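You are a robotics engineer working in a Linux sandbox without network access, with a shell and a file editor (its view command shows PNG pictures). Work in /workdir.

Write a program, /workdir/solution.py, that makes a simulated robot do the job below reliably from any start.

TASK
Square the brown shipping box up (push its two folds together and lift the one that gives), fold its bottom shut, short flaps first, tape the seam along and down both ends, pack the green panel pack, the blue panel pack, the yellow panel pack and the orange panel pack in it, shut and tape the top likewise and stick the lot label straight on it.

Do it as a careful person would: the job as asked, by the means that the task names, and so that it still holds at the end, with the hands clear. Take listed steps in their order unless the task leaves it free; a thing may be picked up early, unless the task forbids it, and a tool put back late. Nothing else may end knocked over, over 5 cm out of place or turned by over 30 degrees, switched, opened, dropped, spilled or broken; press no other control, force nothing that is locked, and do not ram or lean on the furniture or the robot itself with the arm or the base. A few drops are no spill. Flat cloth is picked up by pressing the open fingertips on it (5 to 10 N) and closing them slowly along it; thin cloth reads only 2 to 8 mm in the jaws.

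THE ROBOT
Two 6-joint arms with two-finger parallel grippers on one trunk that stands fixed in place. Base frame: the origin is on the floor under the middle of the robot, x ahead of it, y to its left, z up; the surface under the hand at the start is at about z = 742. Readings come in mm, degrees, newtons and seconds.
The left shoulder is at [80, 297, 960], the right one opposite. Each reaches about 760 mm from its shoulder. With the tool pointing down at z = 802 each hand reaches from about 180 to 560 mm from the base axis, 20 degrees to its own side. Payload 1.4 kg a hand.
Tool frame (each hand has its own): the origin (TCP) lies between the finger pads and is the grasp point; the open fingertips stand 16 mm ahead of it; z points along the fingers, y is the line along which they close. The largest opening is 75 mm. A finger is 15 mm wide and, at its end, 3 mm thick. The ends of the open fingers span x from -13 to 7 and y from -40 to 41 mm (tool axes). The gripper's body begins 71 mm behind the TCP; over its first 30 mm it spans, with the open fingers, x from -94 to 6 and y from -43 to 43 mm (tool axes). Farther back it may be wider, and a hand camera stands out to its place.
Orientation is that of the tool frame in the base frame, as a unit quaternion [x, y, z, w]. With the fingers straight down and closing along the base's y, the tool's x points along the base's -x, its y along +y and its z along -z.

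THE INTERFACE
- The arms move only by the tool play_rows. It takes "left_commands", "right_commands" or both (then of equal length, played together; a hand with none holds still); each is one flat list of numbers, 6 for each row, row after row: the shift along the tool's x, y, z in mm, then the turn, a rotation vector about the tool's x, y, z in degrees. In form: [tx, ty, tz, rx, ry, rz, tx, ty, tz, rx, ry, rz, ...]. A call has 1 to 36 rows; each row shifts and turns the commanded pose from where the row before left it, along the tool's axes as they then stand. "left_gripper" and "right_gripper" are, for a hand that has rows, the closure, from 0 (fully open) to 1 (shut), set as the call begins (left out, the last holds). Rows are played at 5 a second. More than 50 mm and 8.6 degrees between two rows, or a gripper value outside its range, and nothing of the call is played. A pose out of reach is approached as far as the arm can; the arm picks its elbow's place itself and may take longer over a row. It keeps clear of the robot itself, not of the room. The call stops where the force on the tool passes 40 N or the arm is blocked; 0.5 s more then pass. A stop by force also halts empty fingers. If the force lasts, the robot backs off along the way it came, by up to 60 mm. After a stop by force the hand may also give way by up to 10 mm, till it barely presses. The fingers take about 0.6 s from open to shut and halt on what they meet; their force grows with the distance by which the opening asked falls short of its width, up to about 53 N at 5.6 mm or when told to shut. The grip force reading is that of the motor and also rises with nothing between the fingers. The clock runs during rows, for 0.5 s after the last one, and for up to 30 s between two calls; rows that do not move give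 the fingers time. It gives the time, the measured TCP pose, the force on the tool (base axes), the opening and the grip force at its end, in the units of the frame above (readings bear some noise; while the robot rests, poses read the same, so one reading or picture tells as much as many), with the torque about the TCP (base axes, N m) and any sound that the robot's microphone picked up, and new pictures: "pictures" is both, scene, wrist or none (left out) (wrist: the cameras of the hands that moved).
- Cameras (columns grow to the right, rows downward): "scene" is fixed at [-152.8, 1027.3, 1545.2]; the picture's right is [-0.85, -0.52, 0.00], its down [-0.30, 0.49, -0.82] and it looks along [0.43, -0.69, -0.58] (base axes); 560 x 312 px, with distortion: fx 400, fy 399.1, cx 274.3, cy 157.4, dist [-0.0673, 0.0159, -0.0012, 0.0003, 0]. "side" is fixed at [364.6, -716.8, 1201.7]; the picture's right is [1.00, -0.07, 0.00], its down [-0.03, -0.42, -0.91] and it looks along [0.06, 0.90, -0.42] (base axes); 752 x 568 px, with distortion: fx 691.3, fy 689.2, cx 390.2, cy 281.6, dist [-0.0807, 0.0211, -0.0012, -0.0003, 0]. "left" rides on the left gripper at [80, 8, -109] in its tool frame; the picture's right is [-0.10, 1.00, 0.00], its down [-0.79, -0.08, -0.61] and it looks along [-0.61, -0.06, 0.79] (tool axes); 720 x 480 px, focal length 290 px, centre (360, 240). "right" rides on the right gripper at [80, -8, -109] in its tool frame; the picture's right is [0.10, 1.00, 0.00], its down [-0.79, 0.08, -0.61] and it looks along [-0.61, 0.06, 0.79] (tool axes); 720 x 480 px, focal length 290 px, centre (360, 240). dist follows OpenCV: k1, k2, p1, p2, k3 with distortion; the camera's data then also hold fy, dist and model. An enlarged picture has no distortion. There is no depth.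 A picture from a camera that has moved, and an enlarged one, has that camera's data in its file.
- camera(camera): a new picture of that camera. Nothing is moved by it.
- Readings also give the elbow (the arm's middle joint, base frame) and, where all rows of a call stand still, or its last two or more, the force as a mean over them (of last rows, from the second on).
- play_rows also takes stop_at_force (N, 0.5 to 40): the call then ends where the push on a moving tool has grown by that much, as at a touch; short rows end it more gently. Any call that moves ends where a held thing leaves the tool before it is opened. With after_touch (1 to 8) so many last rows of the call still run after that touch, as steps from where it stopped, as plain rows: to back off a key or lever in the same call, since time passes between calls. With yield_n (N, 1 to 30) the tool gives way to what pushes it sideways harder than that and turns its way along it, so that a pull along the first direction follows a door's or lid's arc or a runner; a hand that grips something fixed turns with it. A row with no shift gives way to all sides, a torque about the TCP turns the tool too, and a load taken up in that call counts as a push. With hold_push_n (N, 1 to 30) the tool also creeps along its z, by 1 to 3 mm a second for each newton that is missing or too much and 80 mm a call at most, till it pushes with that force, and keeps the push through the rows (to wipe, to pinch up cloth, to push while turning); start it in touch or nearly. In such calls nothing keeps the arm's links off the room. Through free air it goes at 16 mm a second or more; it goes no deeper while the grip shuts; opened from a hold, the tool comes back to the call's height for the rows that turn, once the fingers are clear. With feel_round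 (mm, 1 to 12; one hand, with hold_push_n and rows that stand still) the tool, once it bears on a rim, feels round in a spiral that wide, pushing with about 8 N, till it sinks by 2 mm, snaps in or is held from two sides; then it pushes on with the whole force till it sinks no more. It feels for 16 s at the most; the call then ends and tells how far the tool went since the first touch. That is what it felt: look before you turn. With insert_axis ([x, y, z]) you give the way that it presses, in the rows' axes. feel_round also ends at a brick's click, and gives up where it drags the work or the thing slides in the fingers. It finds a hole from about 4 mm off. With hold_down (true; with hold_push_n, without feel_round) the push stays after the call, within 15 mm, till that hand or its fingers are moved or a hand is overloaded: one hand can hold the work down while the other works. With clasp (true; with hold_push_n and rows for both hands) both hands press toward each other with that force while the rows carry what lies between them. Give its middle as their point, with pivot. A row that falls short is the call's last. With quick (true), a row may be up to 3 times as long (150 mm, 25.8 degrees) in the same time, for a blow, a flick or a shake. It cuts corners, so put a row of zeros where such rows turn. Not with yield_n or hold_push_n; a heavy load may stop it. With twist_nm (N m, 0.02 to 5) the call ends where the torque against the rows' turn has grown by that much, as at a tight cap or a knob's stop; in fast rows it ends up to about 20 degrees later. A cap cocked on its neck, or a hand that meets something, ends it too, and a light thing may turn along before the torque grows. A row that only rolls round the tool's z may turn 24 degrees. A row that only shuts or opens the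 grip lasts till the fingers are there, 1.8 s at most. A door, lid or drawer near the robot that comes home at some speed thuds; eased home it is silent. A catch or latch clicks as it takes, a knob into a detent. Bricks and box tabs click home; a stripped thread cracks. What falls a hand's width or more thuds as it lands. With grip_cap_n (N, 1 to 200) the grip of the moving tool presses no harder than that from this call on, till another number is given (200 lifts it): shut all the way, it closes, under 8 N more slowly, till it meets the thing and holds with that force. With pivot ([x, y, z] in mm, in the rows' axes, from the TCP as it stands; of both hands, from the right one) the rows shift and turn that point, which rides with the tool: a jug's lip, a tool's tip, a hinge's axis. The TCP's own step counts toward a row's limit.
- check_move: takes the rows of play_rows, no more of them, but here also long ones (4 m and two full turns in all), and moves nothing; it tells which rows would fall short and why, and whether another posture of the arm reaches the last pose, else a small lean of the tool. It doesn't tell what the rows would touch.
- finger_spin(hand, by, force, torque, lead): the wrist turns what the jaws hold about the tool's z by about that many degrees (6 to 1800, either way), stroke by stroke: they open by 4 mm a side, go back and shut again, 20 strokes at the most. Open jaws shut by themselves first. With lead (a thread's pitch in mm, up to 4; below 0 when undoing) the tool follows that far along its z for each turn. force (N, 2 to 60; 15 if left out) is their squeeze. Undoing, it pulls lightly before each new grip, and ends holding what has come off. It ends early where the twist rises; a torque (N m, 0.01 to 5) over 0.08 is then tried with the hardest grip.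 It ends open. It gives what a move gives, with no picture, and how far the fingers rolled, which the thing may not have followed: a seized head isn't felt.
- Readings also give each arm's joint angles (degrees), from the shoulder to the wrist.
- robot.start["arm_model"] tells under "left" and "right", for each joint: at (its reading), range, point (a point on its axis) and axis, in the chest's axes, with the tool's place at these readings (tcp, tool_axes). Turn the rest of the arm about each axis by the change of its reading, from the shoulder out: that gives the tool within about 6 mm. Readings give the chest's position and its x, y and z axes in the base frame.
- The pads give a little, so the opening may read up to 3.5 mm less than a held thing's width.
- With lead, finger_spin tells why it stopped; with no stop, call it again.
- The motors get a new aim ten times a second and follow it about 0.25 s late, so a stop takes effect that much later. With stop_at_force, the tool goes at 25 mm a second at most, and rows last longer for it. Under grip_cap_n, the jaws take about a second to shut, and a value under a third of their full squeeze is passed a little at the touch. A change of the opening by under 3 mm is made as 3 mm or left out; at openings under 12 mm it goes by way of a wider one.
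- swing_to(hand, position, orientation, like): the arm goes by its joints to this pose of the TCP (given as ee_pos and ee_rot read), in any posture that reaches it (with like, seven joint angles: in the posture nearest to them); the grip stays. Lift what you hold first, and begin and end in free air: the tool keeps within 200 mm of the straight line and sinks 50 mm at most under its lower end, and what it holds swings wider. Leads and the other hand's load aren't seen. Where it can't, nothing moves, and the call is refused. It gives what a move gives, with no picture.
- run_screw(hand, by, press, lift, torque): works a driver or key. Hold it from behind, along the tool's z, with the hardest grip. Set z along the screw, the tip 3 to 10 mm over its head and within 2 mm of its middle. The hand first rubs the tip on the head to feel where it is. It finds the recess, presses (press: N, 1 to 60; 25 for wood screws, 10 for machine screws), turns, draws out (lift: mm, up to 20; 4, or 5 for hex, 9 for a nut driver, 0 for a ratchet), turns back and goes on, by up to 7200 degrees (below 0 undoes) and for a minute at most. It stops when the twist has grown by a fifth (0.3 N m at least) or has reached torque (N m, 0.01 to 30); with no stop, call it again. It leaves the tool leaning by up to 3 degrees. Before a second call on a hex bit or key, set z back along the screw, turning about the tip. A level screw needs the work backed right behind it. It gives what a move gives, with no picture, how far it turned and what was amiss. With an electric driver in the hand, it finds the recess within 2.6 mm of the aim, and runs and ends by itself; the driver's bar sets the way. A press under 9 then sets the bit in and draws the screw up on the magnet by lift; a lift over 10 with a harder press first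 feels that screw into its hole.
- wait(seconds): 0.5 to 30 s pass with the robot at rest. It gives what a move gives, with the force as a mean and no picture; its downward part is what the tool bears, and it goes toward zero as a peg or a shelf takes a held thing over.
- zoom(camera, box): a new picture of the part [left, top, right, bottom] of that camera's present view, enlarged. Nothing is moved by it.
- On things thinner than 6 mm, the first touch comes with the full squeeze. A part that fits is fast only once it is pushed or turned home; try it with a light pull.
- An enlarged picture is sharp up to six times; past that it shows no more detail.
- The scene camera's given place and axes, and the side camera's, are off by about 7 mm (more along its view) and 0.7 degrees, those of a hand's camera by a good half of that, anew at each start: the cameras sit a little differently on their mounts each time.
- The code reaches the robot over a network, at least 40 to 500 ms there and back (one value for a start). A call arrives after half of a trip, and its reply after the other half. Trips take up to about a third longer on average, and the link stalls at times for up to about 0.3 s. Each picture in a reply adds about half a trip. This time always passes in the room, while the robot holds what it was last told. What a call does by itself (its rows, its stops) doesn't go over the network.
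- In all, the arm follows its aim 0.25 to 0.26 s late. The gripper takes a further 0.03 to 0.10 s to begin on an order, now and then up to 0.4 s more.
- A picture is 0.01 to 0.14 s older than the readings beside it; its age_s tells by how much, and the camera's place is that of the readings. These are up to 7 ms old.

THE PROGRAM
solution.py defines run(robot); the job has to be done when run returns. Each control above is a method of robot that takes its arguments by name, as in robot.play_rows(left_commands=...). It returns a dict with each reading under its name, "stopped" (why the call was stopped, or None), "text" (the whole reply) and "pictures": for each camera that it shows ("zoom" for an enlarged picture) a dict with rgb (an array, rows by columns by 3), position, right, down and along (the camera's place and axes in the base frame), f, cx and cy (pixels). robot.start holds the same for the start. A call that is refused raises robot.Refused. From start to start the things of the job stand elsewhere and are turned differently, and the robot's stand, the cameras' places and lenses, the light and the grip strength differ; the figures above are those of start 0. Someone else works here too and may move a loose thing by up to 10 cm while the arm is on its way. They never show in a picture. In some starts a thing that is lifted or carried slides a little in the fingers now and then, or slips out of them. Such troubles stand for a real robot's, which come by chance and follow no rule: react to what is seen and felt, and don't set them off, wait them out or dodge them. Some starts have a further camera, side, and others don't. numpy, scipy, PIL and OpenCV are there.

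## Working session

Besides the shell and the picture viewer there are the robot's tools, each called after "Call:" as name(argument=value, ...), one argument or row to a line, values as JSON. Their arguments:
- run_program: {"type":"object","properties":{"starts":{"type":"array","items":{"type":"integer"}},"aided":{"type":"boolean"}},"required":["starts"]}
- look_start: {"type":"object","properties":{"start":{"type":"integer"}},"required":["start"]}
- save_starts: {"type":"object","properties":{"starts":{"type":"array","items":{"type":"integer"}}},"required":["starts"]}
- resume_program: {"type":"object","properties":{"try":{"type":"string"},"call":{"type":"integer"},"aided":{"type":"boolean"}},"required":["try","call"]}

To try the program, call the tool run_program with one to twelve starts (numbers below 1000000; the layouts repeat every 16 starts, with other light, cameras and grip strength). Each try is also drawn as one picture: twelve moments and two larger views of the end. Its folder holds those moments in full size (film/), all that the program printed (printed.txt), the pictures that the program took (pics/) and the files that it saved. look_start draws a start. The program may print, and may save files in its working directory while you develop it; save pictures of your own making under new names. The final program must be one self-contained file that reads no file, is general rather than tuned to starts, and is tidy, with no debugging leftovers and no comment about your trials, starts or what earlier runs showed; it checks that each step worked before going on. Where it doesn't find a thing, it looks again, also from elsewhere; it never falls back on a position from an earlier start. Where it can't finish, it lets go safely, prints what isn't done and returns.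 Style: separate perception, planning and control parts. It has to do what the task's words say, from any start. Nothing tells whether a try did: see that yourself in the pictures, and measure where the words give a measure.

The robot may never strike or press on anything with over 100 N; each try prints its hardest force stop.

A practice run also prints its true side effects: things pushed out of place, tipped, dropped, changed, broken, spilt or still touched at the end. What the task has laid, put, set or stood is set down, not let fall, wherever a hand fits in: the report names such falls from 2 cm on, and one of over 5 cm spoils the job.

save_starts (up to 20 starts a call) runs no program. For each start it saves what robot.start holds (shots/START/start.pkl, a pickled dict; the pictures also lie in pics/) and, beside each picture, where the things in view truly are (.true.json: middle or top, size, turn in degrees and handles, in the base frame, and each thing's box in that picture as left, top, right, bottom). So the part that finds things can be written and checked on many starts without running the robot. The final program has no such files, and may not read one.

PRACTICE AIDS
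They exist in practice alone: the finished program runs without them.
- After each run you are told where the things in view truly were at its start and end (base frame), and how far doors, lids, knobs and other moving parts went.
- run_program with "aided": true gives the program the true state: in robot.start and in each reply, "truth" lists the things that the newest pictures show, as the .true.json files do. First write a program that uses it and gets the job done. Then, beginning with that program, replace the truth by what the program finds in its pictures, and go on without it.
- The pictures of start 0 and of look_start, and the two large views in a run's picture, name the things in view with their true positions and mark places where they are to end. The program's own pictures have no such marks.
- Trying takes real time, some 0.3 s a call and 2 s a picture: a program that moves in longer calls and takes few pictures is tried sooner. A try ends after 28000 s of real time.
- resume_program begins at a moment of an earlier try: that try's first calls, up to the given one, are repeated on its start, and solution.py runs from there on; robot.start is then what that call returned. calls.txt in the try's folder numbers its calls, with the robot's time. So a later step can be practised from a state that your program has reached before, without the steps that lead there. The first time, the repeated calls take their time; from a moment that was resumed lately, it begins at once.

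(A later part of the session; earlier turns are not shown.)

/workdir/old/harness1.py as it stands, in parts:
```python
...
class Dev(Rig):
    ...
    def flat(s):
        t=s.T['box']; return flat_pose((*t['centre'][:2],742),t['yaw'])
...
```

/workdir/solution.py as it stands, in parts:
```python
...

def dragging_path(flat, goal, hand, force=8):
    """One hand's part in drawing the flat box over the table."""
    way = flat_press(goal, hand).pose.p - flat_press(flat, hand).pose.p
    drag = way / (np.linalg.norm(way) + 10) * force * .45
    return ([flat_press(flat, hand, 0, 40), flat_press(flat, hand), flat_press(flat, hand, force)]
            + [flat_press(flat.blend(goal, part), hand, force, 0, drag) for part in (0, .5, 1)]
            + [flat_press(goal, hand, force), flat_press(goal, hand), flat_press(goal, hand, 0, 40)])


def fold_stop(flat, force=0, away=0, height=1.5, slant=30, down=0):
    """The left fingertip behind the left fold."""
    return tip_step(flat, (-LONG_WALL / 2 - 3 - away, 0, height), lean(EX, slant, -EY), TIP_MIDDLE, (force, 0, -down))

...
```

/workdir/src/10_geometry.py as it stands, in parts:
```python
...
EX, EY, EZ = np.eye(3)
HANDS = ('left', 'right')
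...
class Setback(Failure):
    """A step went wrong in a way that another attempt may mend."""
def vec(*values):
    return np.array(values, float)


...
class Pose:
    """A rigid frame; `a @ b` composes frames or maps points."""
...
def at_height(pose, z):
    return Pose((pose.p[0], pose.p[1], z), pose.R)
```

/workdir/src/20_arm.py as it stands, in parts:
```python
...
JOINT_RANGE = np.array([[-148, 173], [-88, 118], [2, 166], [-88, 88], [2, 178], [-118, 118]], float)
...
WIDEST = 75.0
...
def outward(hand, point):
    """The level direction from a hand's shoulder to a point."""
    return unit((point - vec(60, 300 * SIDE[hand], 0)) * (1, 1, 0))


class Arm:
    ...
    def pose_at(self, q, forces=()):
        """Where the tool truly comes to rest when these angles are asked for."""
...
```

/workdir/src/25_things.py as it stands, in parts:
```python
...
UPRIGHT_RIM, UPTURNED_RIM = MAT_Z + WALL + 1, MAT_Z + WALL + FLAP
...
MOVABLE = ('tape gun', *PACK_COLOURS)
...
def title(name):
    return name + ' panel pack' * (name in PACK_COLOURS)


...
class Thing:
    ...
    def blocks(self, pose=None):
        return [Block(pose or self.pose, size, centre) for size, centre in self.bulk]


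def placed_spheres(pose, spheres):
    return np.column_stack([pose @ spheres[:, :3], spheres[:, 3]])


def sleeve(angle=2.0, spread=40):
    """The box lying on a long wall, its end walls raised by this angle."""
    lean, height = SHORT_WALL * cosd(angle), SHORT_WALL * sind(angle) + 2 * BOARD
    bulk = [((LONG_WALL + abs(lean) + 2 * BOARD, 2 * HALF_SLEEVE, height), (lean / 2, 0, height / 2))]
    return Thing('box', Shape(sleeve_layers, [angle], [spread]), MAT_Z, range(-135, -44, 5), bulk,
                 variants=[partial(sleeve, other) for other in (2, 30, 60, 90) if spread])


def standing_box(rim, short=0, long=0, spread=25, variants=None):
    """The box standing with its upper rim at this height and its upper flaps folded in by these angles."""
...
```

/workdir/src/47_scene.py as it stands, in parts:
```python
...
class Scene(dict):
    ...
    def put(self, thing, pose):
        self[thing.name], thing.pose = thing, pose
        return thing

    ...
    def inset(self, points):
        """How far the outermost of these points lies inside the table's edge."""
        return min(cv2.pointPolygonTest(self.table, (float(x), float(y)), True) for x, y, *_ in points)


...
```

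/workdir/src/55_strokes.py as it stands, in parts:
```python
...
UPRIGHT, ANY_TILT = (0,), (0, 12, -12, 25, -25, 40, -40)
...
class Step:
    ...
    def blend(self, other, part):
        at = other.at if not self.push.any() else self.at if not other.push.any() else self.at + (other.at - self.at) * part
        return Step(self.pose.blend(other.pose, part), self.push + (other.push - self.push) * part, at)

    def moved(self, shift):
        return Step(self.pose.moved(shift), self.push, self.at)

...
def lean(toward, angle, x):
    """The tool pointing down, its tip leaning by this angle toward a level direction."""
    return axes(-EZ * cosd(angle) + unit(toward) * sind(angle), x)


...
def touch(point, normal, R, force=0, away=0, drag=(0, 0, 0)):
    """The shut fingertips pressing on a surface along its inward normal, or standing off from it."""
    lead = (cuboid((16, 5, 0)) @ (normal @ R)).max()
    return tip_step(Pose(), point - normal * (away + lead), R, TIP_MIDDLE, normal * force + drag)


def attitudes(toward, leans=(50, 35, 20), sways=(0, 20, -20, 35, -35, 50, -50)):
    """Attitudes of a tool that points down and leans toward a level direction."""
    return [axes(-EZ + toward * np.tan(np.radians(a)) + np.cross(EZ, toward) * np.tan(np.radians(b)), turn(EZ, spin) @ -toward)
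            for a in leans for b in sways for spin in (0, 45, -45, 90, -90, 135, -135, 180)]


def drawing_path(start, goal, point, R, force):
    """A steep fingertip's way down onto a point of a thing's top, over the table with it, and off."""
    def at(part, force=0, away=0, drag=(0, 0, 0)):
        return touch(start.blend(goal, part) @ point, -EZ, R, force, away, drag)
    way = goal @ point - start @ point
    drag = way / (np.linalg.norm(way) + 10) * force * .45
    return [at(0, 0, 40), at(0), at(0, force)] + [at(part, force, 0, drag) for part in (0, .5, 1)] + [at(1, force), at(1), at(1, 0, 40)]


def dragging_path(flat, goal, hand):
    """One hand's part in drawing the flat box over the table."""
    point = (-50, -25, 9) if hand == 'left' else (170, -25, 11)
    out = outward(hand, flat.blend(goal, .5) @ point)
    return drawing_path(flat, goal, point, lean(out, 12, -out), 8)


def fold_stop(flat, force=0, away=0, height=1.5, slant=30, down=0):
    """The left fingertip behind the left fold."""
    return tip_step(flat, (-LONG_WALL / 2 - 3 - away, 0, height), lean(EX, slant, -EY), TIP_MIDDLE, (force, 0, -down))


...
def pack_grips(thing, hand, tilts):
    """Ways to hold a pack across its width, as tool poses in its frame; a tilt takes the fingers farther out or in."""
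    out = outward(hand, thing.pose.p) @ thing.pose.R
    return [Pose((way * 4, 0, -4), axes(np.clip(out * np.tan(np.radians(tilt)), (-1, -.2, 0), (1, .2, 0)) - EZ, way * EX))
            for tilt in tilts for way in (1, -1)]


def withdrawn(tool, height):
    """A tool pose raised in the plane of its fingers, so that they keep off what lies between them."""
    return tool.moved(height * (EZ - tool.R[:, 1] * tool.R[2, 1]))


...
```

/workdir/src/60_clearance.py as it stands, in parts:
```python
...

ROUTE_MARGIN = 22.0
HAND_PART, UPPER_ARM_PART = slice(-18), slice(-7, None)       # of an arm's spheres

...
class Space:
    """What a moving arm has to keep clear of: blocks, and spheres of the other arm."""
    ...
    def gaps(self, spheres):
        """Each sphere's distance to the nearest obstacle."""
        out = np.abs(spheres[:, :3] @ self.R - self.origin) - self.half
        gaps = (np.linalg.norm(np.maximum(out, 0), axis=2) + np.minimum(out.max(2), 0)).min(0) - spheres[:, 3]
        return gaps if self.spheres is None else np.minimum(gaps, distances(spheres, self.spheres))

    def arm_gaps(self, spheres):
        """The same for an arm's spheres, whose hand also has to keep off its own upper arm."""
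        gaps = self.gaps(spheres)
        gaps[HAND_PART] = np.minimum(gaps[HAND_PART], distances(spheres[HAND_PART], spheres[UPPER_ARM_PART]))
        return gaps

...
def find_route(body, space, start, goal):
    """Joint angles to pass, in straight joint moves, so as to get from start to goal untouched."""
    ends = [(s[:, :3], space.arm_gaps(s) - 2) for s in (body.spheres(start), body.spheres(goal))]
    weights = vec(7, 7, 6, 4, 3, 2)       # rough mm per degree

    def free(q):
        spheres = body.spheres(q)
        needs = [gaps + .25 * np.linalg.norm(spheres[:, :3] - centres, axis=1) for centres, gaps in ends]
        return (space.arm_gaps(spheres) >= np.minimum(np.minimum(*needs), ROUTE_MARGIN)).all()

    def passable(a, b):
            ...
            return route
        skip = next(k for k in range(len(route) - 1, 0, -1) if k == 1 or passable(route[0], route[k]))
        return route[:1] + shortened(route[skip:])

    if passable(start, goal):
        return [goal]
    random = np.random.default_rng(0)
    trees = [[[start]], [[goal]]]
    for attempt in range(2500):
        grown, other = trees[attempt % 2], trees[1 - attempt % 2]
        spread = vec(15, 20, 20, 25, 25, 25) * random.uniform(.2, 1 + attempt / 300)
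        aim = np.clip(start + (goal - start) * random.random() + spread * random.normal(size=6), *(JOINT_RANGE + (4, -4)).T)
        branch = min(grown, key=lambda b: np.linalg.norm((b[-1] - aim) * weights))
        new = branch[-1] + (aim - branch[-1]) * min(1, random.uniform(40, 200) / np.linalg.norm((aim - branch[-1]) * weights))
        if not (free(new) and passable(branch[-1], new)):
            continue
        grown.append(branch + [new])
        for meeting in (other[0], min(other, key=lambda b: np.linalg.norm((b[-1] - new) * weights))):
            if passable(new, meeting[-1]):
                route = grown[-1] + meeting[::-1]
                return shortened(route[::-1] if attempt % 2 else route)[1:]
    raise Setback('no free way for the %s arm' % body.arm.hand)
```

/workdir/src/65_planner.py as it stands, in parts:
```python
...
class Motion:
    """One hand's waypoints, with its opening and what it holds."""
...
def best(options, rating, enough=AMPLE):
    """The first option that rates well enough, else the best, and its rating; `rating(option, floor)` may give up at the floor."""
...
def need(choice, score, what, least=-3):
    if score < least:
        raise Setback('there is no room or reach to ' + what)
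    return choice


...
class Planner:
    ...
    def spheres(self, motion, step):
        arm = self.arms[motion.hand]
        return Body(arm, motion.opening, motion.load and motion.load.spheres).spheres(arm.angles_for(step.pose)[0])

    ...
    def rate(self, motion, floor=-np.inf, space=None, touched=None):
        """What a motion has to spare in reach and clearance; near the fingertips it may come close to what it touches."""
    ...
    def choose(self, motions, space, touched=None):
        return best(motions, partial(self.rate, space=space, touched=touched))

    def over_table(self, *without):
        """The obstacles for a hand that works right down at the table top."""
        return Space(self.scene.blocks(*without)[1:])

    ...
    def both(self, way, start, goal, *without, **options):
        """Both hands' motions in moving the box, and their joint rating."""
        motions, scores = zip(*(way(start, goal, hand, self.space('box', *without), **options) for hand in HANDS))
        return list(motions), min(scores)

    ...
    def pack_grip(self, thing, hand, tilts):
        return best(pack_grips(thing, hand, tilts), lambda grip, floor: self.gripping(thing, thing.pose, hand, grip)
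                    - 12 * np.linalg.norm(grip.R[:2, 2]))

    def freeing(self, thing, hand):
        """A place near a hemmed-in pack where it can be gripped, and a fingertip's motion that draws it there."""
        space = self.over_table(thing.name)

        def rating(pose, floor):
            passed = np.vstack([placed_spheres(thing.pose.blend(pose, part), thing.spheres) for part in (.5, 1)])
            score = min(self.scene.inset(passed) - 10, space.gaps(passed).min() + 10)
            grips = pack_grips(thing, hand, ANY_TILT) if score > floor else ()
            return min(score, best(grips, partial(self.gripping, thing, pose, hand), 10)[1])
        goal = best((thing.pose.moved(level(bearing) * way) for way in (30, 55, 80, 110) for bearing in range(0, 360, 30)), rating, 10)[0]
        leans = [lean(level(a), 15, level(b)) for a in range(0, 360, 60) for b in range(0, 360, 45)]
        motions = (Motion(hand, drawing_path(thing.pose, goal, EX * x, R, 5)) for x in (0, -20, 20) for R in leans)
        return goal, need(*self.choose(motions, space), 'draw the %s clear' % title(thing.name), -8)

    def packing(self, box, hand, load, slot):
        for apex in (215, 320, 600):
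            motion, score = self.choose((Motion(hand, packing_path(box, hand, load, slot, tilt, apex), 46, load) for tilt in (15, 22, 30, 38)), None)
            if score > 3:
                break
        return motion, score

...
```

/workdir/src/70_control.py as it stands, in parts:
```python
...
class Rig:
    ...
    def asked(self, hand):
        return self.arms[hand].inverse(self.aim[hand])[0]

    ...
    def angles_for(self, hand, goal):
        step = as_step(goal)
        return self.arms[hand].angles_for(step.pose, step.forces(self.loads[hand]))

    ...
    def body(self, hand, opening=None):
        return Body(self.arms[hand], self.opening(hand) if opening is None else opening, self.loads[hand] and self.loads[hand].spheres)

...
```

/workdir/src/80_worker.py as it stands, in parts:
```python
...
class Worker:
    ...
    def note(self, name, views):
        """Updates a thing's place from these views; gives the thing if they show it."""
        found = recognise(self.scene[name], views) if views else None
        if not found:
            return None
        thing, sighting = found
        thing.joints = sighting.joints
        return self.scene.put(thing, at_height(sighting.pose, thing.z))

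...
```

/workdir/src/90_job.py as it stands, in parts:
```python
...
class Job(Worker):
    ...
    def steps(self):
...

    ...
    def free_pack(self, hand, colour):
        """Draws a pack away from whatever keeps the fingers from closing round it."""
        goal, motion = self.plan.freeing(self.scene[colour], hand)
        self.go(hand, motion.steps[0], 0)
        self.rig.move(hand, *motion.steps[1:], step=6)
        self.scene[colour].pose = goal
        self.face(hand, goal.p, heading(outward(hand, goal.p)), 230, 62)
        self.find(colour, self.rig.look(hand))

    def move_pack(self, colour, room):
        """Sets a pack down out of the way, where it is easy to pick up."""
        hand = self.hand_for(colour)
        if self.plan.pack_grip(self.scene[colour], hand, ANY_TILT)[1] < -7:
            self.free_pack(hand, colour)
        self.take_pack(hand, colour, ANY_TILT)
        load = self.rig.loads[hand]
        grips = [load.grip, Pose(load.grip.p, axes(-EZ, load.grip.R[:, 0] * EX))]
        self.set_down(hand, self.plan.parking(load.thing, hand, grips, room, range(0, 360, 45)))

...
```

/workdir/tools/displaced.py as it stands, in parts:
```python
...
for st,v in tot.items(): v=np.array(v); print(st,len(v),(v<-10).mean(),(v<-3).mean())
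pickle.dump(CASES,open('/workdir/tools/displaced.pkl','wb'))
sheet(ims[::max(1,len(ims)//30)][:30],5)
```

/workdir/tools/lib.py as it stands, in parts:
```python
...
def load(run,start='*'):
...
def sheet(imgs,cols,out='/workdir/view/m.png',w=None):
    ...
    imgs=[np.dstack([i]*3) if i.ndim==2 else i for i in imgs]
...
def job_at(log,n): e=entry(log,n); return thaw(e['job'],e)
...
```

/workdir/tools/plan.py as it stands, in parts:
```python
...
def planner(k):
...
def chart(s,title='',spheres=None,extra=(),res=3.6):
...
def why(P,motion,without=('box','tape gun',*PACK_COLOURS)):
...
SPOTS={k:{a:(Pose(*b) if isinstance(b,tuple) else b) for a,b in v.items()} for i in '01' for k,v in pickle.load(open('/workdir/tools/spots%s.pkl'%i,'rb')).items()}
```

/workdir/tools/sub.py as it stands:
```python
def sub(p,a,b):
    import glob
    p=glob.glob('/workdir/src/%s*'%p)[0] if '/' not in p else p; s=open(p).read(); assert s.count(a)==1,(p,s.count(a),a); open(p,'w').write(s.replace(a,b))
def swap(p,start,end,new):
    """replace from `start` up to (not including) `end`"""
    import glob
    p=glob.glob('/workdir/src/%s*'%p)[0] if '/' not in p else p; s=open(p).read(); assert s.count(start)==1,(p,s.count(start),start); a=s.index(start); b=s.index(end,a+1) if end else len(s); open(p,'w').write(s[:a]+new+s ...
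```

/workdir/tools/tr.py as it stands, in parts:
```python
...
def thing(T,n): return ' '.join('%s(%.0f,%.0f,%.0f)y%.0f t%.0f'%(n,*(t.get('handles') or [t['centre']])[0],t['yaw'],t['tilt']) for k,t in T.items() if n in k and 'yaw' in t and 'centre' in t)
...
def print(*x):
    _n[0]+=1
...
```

```bash
cd /workdir && python3 tools/tr.py 080 84 113 200 -t blue | cut -c1-200 | grep -v "main *$"
```

```text
113 278s __init__    blue(359,122,761)y125 t2
       need draw the blue panel pack clear 20.0 | [357.1 119.2 780. ] [383.1 134.2 780. ] [-1.3 -2.2 -9.7] [-9.9  0.3  1.3]
       tip [359.5 118.4 785.1] want [357.1 119.2 781.6] [-1.3 -2.2 -9.7] [-1.8  0.2  0.7]
       tip [359.7 118.7 783.6] want [357.1 119.2 781.6] [-1.2 -2.2 -9.7] [-1.   0.6  4.8]
       tip [360.  119.2 783.4] want [357.1 119.2 781.6] [-1.2 -2.2 -9.7] [ 0.  -1.2  5.4]
121 289s main L   blue(365,124,763)y130 t7
122 289s main    blue(365,124,762)y130 t7
       tip [371.9 126.  783. ] want [370.1 126.7 781.6] [-1.2 -2.2 -9.7] [-1.9 -0.6  4.9]
123 292s main L   blue(369,127,766)y130 t18
       tip [384.  135.8 783.2] want [383.1 134.2 781.6] [-1.2 -2.2 -9.7] [-3.2 -0.4  6.4]
125 293s main L   blue(364,123,762)y129 t4
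126 293s main    blue(364,123,762)y129 t6
       tip [385.5 133.8 781.4] want [383.1 134.2 781.6] [-1.2 -2.2 -9.7] [2.1 0.7 5.8]
127 295s main L   blue(362,122,761)y129 t2
       tip [385.3 133.8 782. ] want [383.1 134.2 781.6] [-1.3 -2.3 -9.7] [ 1.  -0.1 -0.8]
       tip [381.8 135.5 817.4] want [383.1 134.2 821.6] [-1.4 -2.2 -9.6] [ 0.2  0.4 -0.1]
       see blue [360.  121.6 780.5] 129.2 [] share 0.98 doubt 1.27
       need draw the blue panel pack clear 20.0
       [360.  121.6 780. ] [385.9 136.6 780. ] [-2.6  0.  -9.7] [-9.7  0.   2.6]
       tip [362.1 121.2 784.6] want [360.  121.6 782.1] [-2.5  0.  -9.7] [0.2 0.4 0.1]
       tip [362.8 121.6 783.8] want [360.  121.6 782.1] [-2.5  0.  -9.7] [-1.5  0.9  2.8]
       tip [363.2 121.6 783.5] want [360.  121.6 782.1] [-2.5  0.  -9.7] [-1.8 -0.2  2.7]
142 314s main L   blue(364,123,763)y129 t7
       tip [375.6 129.1 782.9] want [372.9 129.1 782.1] [-2.5  0.  -9.7] [-2.3  0.6  2.4]
144 316s main L   blue(363,123,763)y128 t7
       tip [389.3 138.3 779.6] want [385.9 136.6 782.1] [-2.5  0.1 -9.7] [-1.2 -0.3  1. ]
146 318s main L   blue(363,123,762)y128 t5
       tip [389.  137.3 779.9] want [385.9 136.6 782.1] [-2.5  0.1 -9.7] [1.  0.1 0.7]
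148 320s main L   blue(361,122,761)y128 t2
       tip [386.9 136.4 782.5] want [385.9 136.6 782.1] [-2.6  0.  -9.7] [ 2.5 -1.  -0.8]
       tip [386.  137.7 817.4] want [385.9 136.6 822.1] [-2.7  0.1 -9.6] [ 0.7  0.5 -0.1]
       see blue [359.  121.2 780.6] 128.4 [] share 1.0 doubt 1.23
```

```bash
cd /workdir && cat > /tmp/a.py <<'E'
exec(open('tools/plan.py').read())
log=load(79,84); j=job_at(log,241); P=j.plan; rig=j.rig; rig.last=dict.fromkeys(HANDS)
ms,sc=P.both(P.roll,j.scene['box'].pose,j.spot,*MOVABLE); m=ms[0]; print(sc)
for up in (0,15,30,50,80):
    mm=Motion('left',[m.steps[0].moved(EZ*up)],WIDEST); print(up,why(P,mm,()),rig.angles_for('left',mm.steps[0]))
    space=Space(j.scene.blocks(),rig.spheres('right')); t=time.time()
    try: print(len(find_route(rig.body('left',75),space,rig.asked('left'),rig.angles_for('left',mm.steps[0])[0])),time.time()-t)
    except Setback as e: print(e,time.time()-t)
sp=P.spheres(m,m.steps[0]); print(space.arm_gaps(sp).round())
sheet([chart(j.scene,'',sp,res=1.6)],1)
E
python3 /tmp/a.py
```

```text
8.365094424781006
0 (np.float64(8.365094424781006), 'label/cam@0') (array([ 11.1,  41.1, 132.5, -55.9,  15.7, -82.6]), np.float64(13.700847615801038))
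no free way for the left arm 4.695600271224976
15 (np.float64(8.938348027288448), 'label/cam@0') (array([ 11.1,  37.6, 133. , -52.9,  15.7, -82.6]), np.float64(13.700847615801038))
2 0.13519072532653809
30 (np.float64(14.884858739888593), 'label/cam@0') (array([ 11.1,  34.2, 133.3, -49.8,  15.7, -82.6]), np.float64(13.700847615801038))
2 0.1324758529663086
50 (np.float64(17.78177863854731), 'box/fing@0') (array([ 11.1,  29.7, 133.4, -45.4,  15.7, -82.6]), np.float64(13.700847615801038))
3 0.044744014739990234
80 (np.float64(17.785989901673446), 'box/fing@0') (array([ 11.1,  23.4, 132.7, -38.4,  15.7, -82.6]), np.float64(13.700847615801038))
2 0.027832746505737305
[ 18.  21.  24.  27.  29.  33.  37.  40.  43.  48.  38.  53.  57.  50.  33.  61.  66.  56.  33.  20.  23.  26.  29.  31.  35.  39.  42.  46.  50.  55.  59.  60.  64.  68.  71.  71.  74.  80.  82.
  83.  86.  80.  88.  89.  66.  78.  93.  46.  61.  80.  52.  43.  42.  46.  37.  30.  24.   8.  83. 103.  88.  83. 116. 151. 186. 219. 245. 272. 301.  45.  89. 122. 155. 190. 227. 267.]
```

View /workdir/view/m.png

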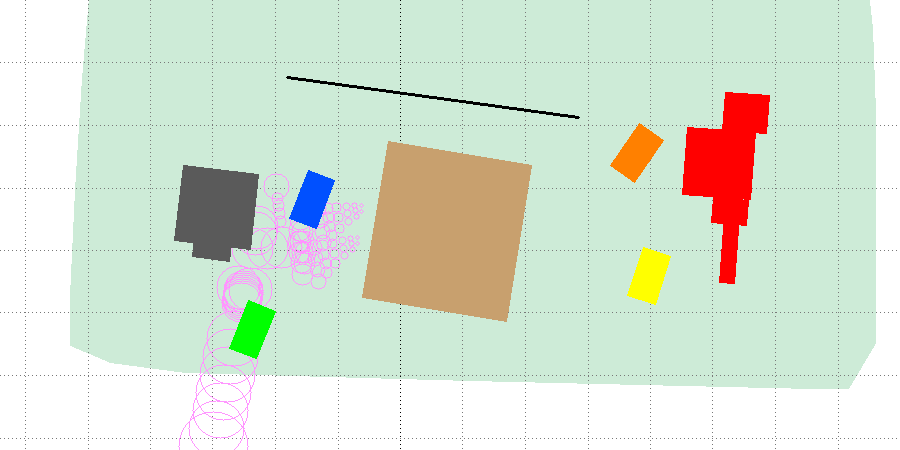

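```bash
cd /workdir && cat > /tmp/e.py <<'E'
exec(open('tools/sub.py').read())
sub('60',"ROUTE_MARGIN = 22.0\n","")
sub('60','''    """Joint angles to pass, in straight joint moves, so as to get from start to goal untouched."""
''','''    """Joint angles to pass, in straight joint moves, so as to get from start to goal with as wide a berth as there is."""
    for margin, widening in ((22, .25), (15, .08), (8, 0)):
        route = search_route(body, space, start, goal, margin, widening)
        if route:
            return route
    raise Setback('there is no free way for the %s arm' % body.arm.hand)


def search_route(body, space, start, goal, margin, widening):
    """Grows routes from both ends, whose clearance widens with the distance from them up to a margin; None if they never meet."""
''')
sub('60',"gaps + .25 * np","gaps + widening * np")
sub('60',"ROUTE_MARGIN))","margin))")
sub('60',"""    for attempt in range(2500):
""","""    for attempt in range(1500):
""")
sub('60',"""        branch = min(grown""","""        if attempt % 50 < 2:
            aim = body.arm.angles_for(body.arm.pose_at(grown[0][0]).moved(EZ * 90))[0]
        aim = np.clip(aim, *(JOINT_RANGE + (4, -4)).T)
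        branch = min(grown""")
sub('60',"aim = np.clip(start + (goal - start) * random.random() + spread * random.normal(size=6), *(JOINT_RANGE + (4, -4)).T)","aim = start + (goal - start) * random.random() + spread * random.normal(size=6)")
sub('60',"1 + attempt / 300","1 + attempt / 200")
sub('60',"    raise Setback('no free way for the %s arm' % body.arm.hand)\n","    return None\n")
swap('55','def drawing_path(','def fold_stop(','''def dragging_path(flat, goal, hand, force=8):
    """One hand's part in drawing the flat box over the table, with a fingertip on top that is steep enough to take it along."""
    def at(part, force=0, away=0, drag=(0, 0, 0)):
        spot = flat.blend(goal, part) @ point
        return touch(spot, -EZ, lean(outward(hand, spot), 12, -outward(hand, spot)), force, away, drag)
    point = (-50, -25, 9) if hand == 'left' else (170, -25, 11)
    way = goal @ point - flat @ point
    drag = way / (np.linalg.norm(way) + 10) * force * .45
    return [at(0, 0, 40), at(0), at(0, force)] + [at(part, force, 0, drag) for part in (0, .5, 1)] + [at(1, force), at(1), at(1, 0, 40)]


''')
sub('55','def withdrawn(','''def nudging_path(thing, way, distance, R):
    """The shut fingertips' way down behind a pack and along one of its axes with it, pushing low so that it does not tip."""
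    size = vec(*thing.bulk[0][0])
    point, normal = thing.pose @ (-way * size / 2 + EZ * (14 - size[2])), thing.pose.R @ way
    start, end = touch(point, normal, R, 0, 7), touch(point + normal * distance, normal, R, 0, 7)
    return [start.moved(EZ * 45), start, touch(point + normal * distance, normal, R, .7), end, end.moved(EZ * 45)]


def withdrawn(''')
swap('65','    def freeing(','    def packing(','''    def freeing(self, thing, hand):
        """A place near a hemmed-in pack where it can be gripped, and the fingertips' motion that pushes it there."""
        space = self.over_table(thing.name)

        def nudge(way, distance):
            goal = thing.pose @ Pose(way * distance)
            motions = (Motion(hand, nudging_path(thing, way, distance, R)) for R in attitudes(goal.R @ way, (5, 30), (0, 20, -20, 35, -35)))
            return goal, *self.choose(motions, space, [Space(thing.blocks(at)) for at in [thing.pose] * 2 + [goal] * 3])

        def rating(option, floor):
            way = [thing.pose @ Pose(np.multiply(*option) * part) for part in (.3, .65, 1)]
            passed = np.vstack([placed_spheres(pose, thing.spheres) for pose in way])
            score = min(self.scene.inset(passed) - 10, space.gaps(passed).min() + 10)
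            grips = pack_grips(thing, hand, ANY_TILT) if score > floor else ()
            score = min(score, best(grips, partial(self.gripping, thing, way[-1], hand), 5)[1])
            return min(score, nudge(*option)[2] + 4) if score > floor else score
        options = ((way, distance) for distance in (30, 60, 90, 130) for way in (EX, -EX, EY, -EY))
        return nudge(*need(*best(options, rating, 5), 'push the %s clear' % title(thing.name), -5))[:2]

''')
sub('90','"""Draws a pack away','"""Pushes a pack away')
sub('90',"*motion.steps[1:], step=6)","*motion.steps[1:], step=8)")
sub('90',"hand, ANY_TILT)[1] < -7:","hand, ANY_TILT)[1] < -8:")
E
python3 /tmp/e.py; python3 /tmp/a.py | head -3; cat > tools/freeing.py <<'E'
exec(open('tools/plan.py').read())
for k,state,c,p,R in pickle.load(open('tools/displaced.pkl','rb')):
    P=planner(k); s=P.scene; S=SPOTS[k]
    form,pose=dict(flat=(sleeve(),s['box'].pose),tube=(sleeve(88),S['goal']@Pose(EX*S['shift'])),standing=(standing_box(UPRIGHT_RIM),at_height(S['spot'],UPRIGHT_RIM)))[state]
    s.put(form,pose); s[c].pose=Pose(p,R); hand='left' if p[1]>S['spot'].p[1] else 'right'
    sc=P.pack_grip(s[c],hand,ANY_TILT)[1]
    if sc>-8: continue
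    t=time.time()
    try:
        goal,m=P.freeing(s[c],hand); s[c].pose=goal; print(k,state,c,round(sc),'->',goal.p-p,round(P.pack_grip(s[c],hand,ANY_TILT)[1]),round(P.rate(m,space=P.over_table(c))),'%.1fs'%(time.time()-t))
    except Setback as e: print(k,state,c,round(sc),e)
E
python3 tools/freeing.py
```

```text
8.365094424781006
0 (np.float64(8.365094424781006), 'label/cam@0') (array([ 11.1,  41.1, 132.5, -55.9,  15.7, -82.6]), np.float64(13.700847615801038))
3 2.5105350017547607
0 flat orange -11 -> [127.7  24.4   0. ] 18 10 1.0s
0 tube blue -12 -> [-53.2 -27.7   0. ] 13 13 0.5s
0 standing blue -14 -> [-53.2 -27.7   0. ] 9 10 0.5s
1 flat orange -10 -> [-59.   10.7   0. ] 4 20 0.4s
1 standing green -8 -> [-28.3 -52.9   0. ] 14 1 0.5s
2 tube yellow -17 there is no room or reach to push the yellow panel pack clear
2 tube orange -30 -> [  9.8 -28.4   0. ] -5 -5 0.5s
3 standing green -13 -> [ 1.3 60.   0. ] 0 13 0.6s
3 standing green -13 -> [  2.9 130.    0. ] 4 17 0.7s
4 tube orange -12 -> [ 49.5 -33.9   0. ] 0 19 0.6s
4 standing orange -10 -> [ 49.5 -33.9   0. ] 7 18 0.6s
5 tube blue -13 -> [15.8 25.5  0. ] 7 12 0.4s
5 tube yellow -9 -> [-27.2 -12.6   0. ] 5 20 0.4s
5 standing yellow -25 -> [-81.7 -37.8   0. ] 17 20 0.6s
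6 tube blue -18 -> [11.8 27.6  0. ] 1 11 0.5s
6 tube blue -22 -> [-55.2  23.5   0. ] 1 -3 0.9s
7 standing blue -36 there is no room or reach to push the blue panel pack clear
7 standing blue -43 -> [59.2 -9.7  0. ] -1 -2 0.7s
8 standing blue -15 -> [29.9 -1.8  0. ] 9 10 0.6s
9 tube blue -10 -> [-21.5 -56.    0. ] 14 13 0.6s
9 standing orange -21 -> [ 44.7 -40.1   0. ] 12 6 0.5s
10 tube green -20 -> [-60.    1.4   0. ] 12 20 0.7s
10 standing blue -21 -> [  0.3 -90.    0. ] 12 -1 0.6s
10 standing yellow -35 -> [-88.6 -15.9   0. ] 18 20 0.8s
11 tube green -10 -> [ 83.9 -32.5   0. ] 10 20 0.9s
12 standing yellow -21 -> [128.1  21.9   0. ] 7 12 1.0s
14 tube green -12 -> [-29.9   2.7   0. ] 12 13 0.3s/workdir/src/60_clearance.py:114: RuntimeWarning: divide by zero encountered in scalar divide
  new = branch[-1] + (aim - branch[-1]) * min(1, random.uniform(40, 200) / np.linalg.norm((aim - branch[-1]) * weights))
```

```bash
cd /workdir && python3 - <<'E'
exec(open('tools/sub.py').read())
sub('60',"* min(1, random.uniform(40, 200) / np.linalg.norm((aim - branch[-1]) * weights))","/ max(1, np.linalg.norm((aim - branch[-1]) * weights) / random.uniform(40, 200))")
E
./build.py 75_84:113 last=5
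```

```text
resume 075_start84 call 113 step 2
```

Call:
resume_program(
  try="075_start84",
  call=113,
  aided=true,
)

```text
start 84: the program ran to its end; ended at 1188 s after 474 calls; force stops 0; side effects: none; picture: runs/081_start84/film.png
truly, at the start (base frame, mm): brown shipping box middle [442.0, -61.0, 744.0], turned -100.0 degrees; green panel pack middle [276.0, 236.0, 760.0], turned 158.0 degrees; brown shipping box inside top [398.0, -53.0, 820.0], turned -100.0 degrees; blue panel pack middle [307.0, 132.0, 761.0], turned 107.0 degrees; yellow panel pack middle [411.0, -356.0, 761.0], turned -177.0 degrees; orange panel pack middle [556.0, -378.0, 761.0], turned -34.0 degrees; lot label middle [433.0, 298.0, 815.0], turned -97.0 degrees; brown shipping box back bottom flap middle [328.0, -193.0, 753.0], turned to 0.0 degrees (shut 90.0, open 0.0); brown shipping box right bottom flap middle [326.0, -228.0, 746.0], turned to -0.0 degrees (shut 90.0, open 0.0); brown shipping box back wall middle [416.0, -209.0, 753.0], turned to 178.0 degrees (shut 90.0, open 0.0); brown shipping box front bottom flap middle [354.0, -46.0, 744.0], turned to 0.0 degrees (shut 90.0, open 0.0); brown shipping box left bottom flap middle [365.0, -12.0, 750.0], turned to 0.0 degrees (shut 90.0, open 0.0); label feeder middle [471.0, 294.0, 777.0], turned -97.0 degrees; brown shipping box left wall middle [448.0, -27.0, 750.0], turned to 2.0 degrees (shut 90.0, open 0.0); brown shipping box back top flap middle [503.0, -224.0, 753.0], turned to 0.0 degrees (shut 90.0, open 0.0); brown shipping box front top flap middle [529.0, -77.0, 744.0], turned to 0.0 degrees (shut 90.0, open 0.0)
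truly, at the end (base frame, mm): brown shipping box middle [321.0, -29.0, 855.0], turned 103.0 degrees; green panel pack middle [276.0, 236.0, 760.0], turned 158.0 degrees; blue panel pack middle [484.0, 142.0, 760.0], turned 159.0 degrees; yellow panel pack middle [360.0, -398.0, 760.0], turned 162.0 degrees; orange panel pack middle [556.0, -378.0, 761.0], turned -34.0 degrees; lot label middle [433.0, 298.0, 815.0], turned -97.0 degrees; brown shipping box back wall middle [286.0, 121.0, 856.0], turned to 92.6 degrees (shut 90.0, open 0.0); brown shipping box left wall middle [305.0, 41.0, 967.0], turned to 87.4 degrees (shut 90.0, open 0.0); brown shipping box back top flap middle [200.0, 100.0, 856.0], turned to 1.4 degrees (shut 90.0, open 0.0); brown shipping box left top flap middle [222.0, 22.0, 967.0], turned to -0.0 degrees (shut 90.0, open 0.0); brown shipping box left bottom flap middle [349.0, 52.0, 929.0], turned to 92.3 degrees (shut 90.0, open 0.0); brown shipping box back bottom flap middle [365.0, 109.0, 854.0], turned to 51.8 degrees (shut 90.0, open 0.0); brown shipping box front top flap middle [235.0, -49.0, 855.0], turned to -0.8 degrees (shut 90.0, open 0.0); brown shipping box front bottom flap middle [387.0, 17.0, 857.0], turned to 51.2 degrees (shut 90.0, open 0.0); brown shipping box right bottom flap middle [348.0, 61.0, 782.0], turned to 90.0 degrees (shut 90.0, open 0.0); label feeder middle [471.0, 294.0, 777.0], turned -97.0 degrees
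truly, parts that move: brown shipping box back bottom flap turns from 90 (shut) to 0 (open) degrees: 0 at the start, 0 to 90.4 on the way, 51.8 at the end; brown shipping box right bottom flap turns from 90 (shut) to 0 (open) degrees: -0 at the start, -0 to 167.6 on the way, 90 at the end; brown shipping box back wall turns from 90 (shut) to 0 (open) degrees: 178 at the start, 87.6 to 178 on the way, 92.6 at the end; brown shipping box front bottom flap turns from 90 (shut) to 0 (open) degrees: 0 at the start, 0 to 90.4 on the way, 51.2 at the end; brown shipping box left bottom flap turns from 90 (shut) to 0 (open) degrees: 0 at the start, 0 to 170.5 on the way, 92.3 at the end; brown shipping box left wall turns from 90 (shut) to 0 (open) degrees: 2 at the start, 2 to 92.4 on the way, 87.4 at the end; brown shipping box back top flap turns from 90 (shut) to 0 (open) degrees: 0 at the start, -0.4 to 4.4 on the way, 1.4 at the end; brown shipping box front top flap turns from 90 (shut) to 0 (open) degrees: 0 at the start, -1.8 to 2.5 on the way, -0.8 at the end
[134] Trying again: a move was stopped in row 4 (left hand): the held thing left the tool.
[192] Trying again: the box has moved.
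[201] Trying again: the box has moved.
[312] Trying again: something holds the left arm back.
[375] Trying again: the box is not to be seen.
[428] Trying again: the box is not to be seen.
[481] Trying again: the box is not to be seen.
[534] Trying again: the box is not to be seen.
[587] EXC step 4 Setback('the box is not to be seen')
[587] ['persist:1868', 'tape:2351', 'box_on_spot:2225', 'see_box:1956', 'find:1937']
```

```bash
cd /workdir && python3 tools/tr.py 081 84 113 200 -t box,blue | cut -c1-170 | head -70
```

```text
113 278s __init__    box(434,-64,744)y-97 t0 w86 B1/-0/0/0 T-0/-0/0/-0 blue(359,122,761)y125 t2
       STEP 2 stand it bottom up
117 282s stand_up>see_box>watch_box    
       see box [431.6 -65.6 739.9] -96.3 [86.6] share 0.88 doubt 0.68
       need turn the sleeve 5.15
       need push the blue panel pack clear 13.5
120 297s make_room>move_pack>free_pack L   box(434,-64,744)y-97 t0 w86 B1/-0/0/0 T-0/-0/0/-0 blue(384,137,761)y133 t1
124 305s make_room>move_pack>free_pack    
       see blue [382.2 137.7 780.5] 132.9 [] share 1.0 doubt 1.24 | need grip the blue panel pack 4.41
127 310s move_pack>take_pack>take    
       see blue [381.8 135.5 780.6] 132.9 [] share 1.0 doubt 1.55
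133 322s take_pack>take>grip L   box(434,-64,744)y-97 t0 w86 B1/-0/0/0 T-0/-0/0/-0 blue(385,137,761)y132 t1
134 324s move_pack>take_pack>take L   box(434,-64,744)y-97 t0 w86 B1/-0/0/0 T-0/-0/0/-0 blue(390,143,761)y134 t2 stopped:stopped in row 4 (left hand): the held thing left
       PRINT Trying again: a move was stopped in row 4 (left hand): the held thing left the tool.
135 326s move_box>make_room>recover LR   box(434,-64,744)y-97 t0 w86 B1/-0/0/0 T-0/-0/0/-0 blue(392,145,760)y135 t0
160 359s locate>find>look_around    
       see blue [389.3 145.  780.4] 135.0 [] share 0.86 doubt 0.44 | need grip the blue panel pack 5.14
163 365s move_pack>take_pack>take    
       see blue [389.7 144.9 780.1] 135.5 [] share 1.0 doubt 1.67
167 375s take_pack>take>grip L   box(434,-64,744)y-97 t0 w86 B1/-0/0/0 T-0/-0/0/-0 blue(393,146,760)y135 t0
168 377s move_pack>take_pack>take L   box(434,-64,744)y-97 t0 w86 B1/-0/0/0 T-0/-0/0/-0 blue(390,148,806)y135 t5
       need put the blue panel pack aside 20.0
169 379s set_down>go>travel L   box(434,-64,744)y-97 t0 w86 B1/-0/0/0 T-0/-0/0/-0 blue(479,140,812)y158 t5
171 380s move_pack>set_down>check_load    
       load True [ 4.6  0.9 -1.5]
172 383s make_room>move_pack>set_down L   box(434,-64,744)y-97 t0 w86 B1/-0/0/0 T-0/-0/0/-0 blue(482,141,768)y159 t5
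173 385s make_room>move_pack>set_down L   box(434,-64,744)y-97 t0 w86 B1/-0/0/0 T-0/-0/0/-0 blue(484,140,762)y159 t5
175 388s set_down>release>grip L   box(434,-64,744)y-97 t0 w86 B1/-0/0/0 T-0/-0/0/-0 blue(484,142,760)y159 t0
178 391s make_room>move_pack>set_down    
       see blue [481.3 141.2 778.6] 159.5 [] share 0.98 doubt 1.25
183 404s move_box>perform>confirm_box    
       conf [428.  -65.1 743.9] -95.9 [87.1] share 0.84 doubt 0.7
184 410s stand_up>move_box>perform LR   box(431,-71,744)y-99 t0 w80 B1/1/0/0 T-0/-0/0/-0 blue(484,142,760)y159 t0
188 418s stand_up>see_box>watch_box    
       see box [430.2 -69.8 740.1] -99.2 [79.4] share 0.84 doubt 0.49 | need stand the box up 6.03
190 434s perform>go>travel R   box(431,-70,744)y-100 t0 w81 B1/1/0/0 T-0/-0/0/-0 blue(484,142,760)y159 t0
192 435s move_box>perform>confirm_box    
       conf [427.9 -56.7 740.2] -97.4 [76.6] share 0.87 doubt 1.47
       see box [426.7 -59.7 740.7] -103.7 [77.8] share 0.74 doubt 1.55
       PRINT Trying again: the box has moved.
193 440s recover LR   box(431,-69,744)y-100 t0 w81 B1/1/0/0 T-0/-0/0/-0 blue(484,142,760)y159 t0
197 449s stand_up>see_box>watch_box    
       see box [429.  -69.1 739.6] -98.8 [81.1] share 0.84 doubt 0.55 | need stand the box up 5.16
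```

```bash
cd /workdir && python3 tools/tr.py 081 84 200 315 | cut -c1-170 | grep -v "ov left\|fold_long LR" | head -90
```

```text
200 465s perform>confirm_box>look LR   box(431,-69,744)y-100 t0 w81 B1/1/0/0 T-0/-0/0/-0
201 465s move_box>perform>confirm_box    
       conf [428.  -56.2 740.6] -99.2 [76.8] share 0.9 doubt 1.33
       see box [427.6 -57.  740.7] -102.9 [77.3] share 0.75 doubt 1.44
       PRINT Trying again: the box has moved.
206 479s stand_up>see_box>watch_box    
       see box [429.3 -69.3 739.6] -99.0 [81.3] share 0.83 doubt 0.55 | need stand the box up 5.49
210 494s move_box>perform>confirm_box    
       conf [429.2 -58.5 740.7] -100.0 [77.6] share 0.89 doubt 1.37
211 505s stand_up>move_box>perform LR   mid(392,-41,868)y-96 t90 w89 B1/1/0/0 T-0/-0/0/0
215 513s stand_up>see_box>watch_box    
       see box [391.6 -41.  917.1] -95.5 [ 0.8 -1.1 -1.   0.5 -2.2] share 0.93 doubt 0.96 | STEP 3 fold the bottom shut
219 518s box_on_spot>see_box>watch_box    
       see box [391.  -40.4 917.4] -95.8 [ 1.9 -0.9 -0.2  0.1 -2.2] share 0.94 doubt 0.97
223 527s fold_bottom>confirm_box    
       conf [392.7 -42.3 918.2] -98.2 [ 4.7 -0.8 -0.1  3.1 -2. ] share 1.0 doubt 0.72
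224 536s fold_bottom>crease LR   mid(392,-40,868)y-96 t90 w89 B170/168/0/0 T-0/-0/0/0
225 541s fold_bottom>crease LR   mid(392,-40,868)y-96 t90 w89 B94/92/0/0 T-0/-0/0/0
229 548s fold_bottom>see_box>watch_box    
       see box [390.7 -40.1 917.4] -96.0 [ 1.5 85.  84.1 -0.1 -3.2] share 0.96 doubt 0.71
243 578s fold_bottom>let_flaps_go LR   mid(385,-38,868)y-89 t90 w87 B94/92/51/48 T-0/-0/1/-0
244 580s face>go>travel L   mid(385,-38,868)y-89 t90 w87 B94/92/51/48 T-0/-0/2/-0
247 584s let_flaps_go>see_box>watch_box    
       see box [384.7 -40.6 918. ] -89.2 [ 1.1 81.2 81.  55.8 45.5] share 0.92 doubt 0.94 | STEP 4 tape the bottom
251 588s box_on_spot>see_box>watch_box    
       see box [384.5 -40.  918. ] -89.1 [ 0.8 80.7 81.  50.9 45.6] share 0.89 doubt 0.72 | need turn the box 16.04
257 603s turn_box>perform>confirm_box    
       conf [386.6 -39.9 918.2] -89.1 [ 2.3 81.1 80.6 48.6 46.3] share 0.98 doubt 0.54
258 610s tape>turn_box>perform LR   mid(394,-40,868)y-46 t90 w87 B94/92/51/48 T-0/-0/1/-0
264 624s turn_box>see_box>watch_box    
       see box [394.5 -38.6 919.7] -45.0 [ 1.2 77.3 80.6 50.9 49. ] share 0.97 doubt 0.79 | need grip the tape gun 20.0
267 629s tape>turn_gun>take    
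       see tape gun [ 405.1 -526.9  768.2] -5.0 [] share 0.95 doubt 1.03
275 643s turn_gun>check_gun>check_load    
       load True [14.5  0.4 -2.3] | need put the tape gun aside 20.0
278 650s turn_gun>set_down>check_load    
       load True [14.4  0.5 -2.7]
285 662s tape>turn_gun>set_down    
       see tape gun [ 402.5 -519.6  769.7] -122.3 [] share 0.92 doubt 1.82
288 669s tape>take    
       see tape gun [ 403.7 -517.5  769.5] -122.0 [] share 0.97 doubt 1.23
297 685s tape>check_gun>check_load    
       load True [43.2  0.1  0.1]
300 688s tape>see_box>watch_box    
       see box [391.4 -37.2 919. ] -44.7 [-1.4 79.6 79.8 50.7 46.2] share 1.0 doubt 2.06 | need hold the box for taping 19.59
302 696s tape>lay_tape L   mid(394,-40,868)y-45 t90 w87 B93/92/90/88 T-0/-0/1/-0
303 698s tape>lay_tape>grip L   mid(402,-34,868)y-45 t90 w87 B93/92/90/83 T-0/-0/-2/4
306 706s lay_tape>check_gun>check_load    
       load True [36.3  0.3  2. ]
307 710s tape>lay_tape>roll_on R   
       ov right -3.18
...
```

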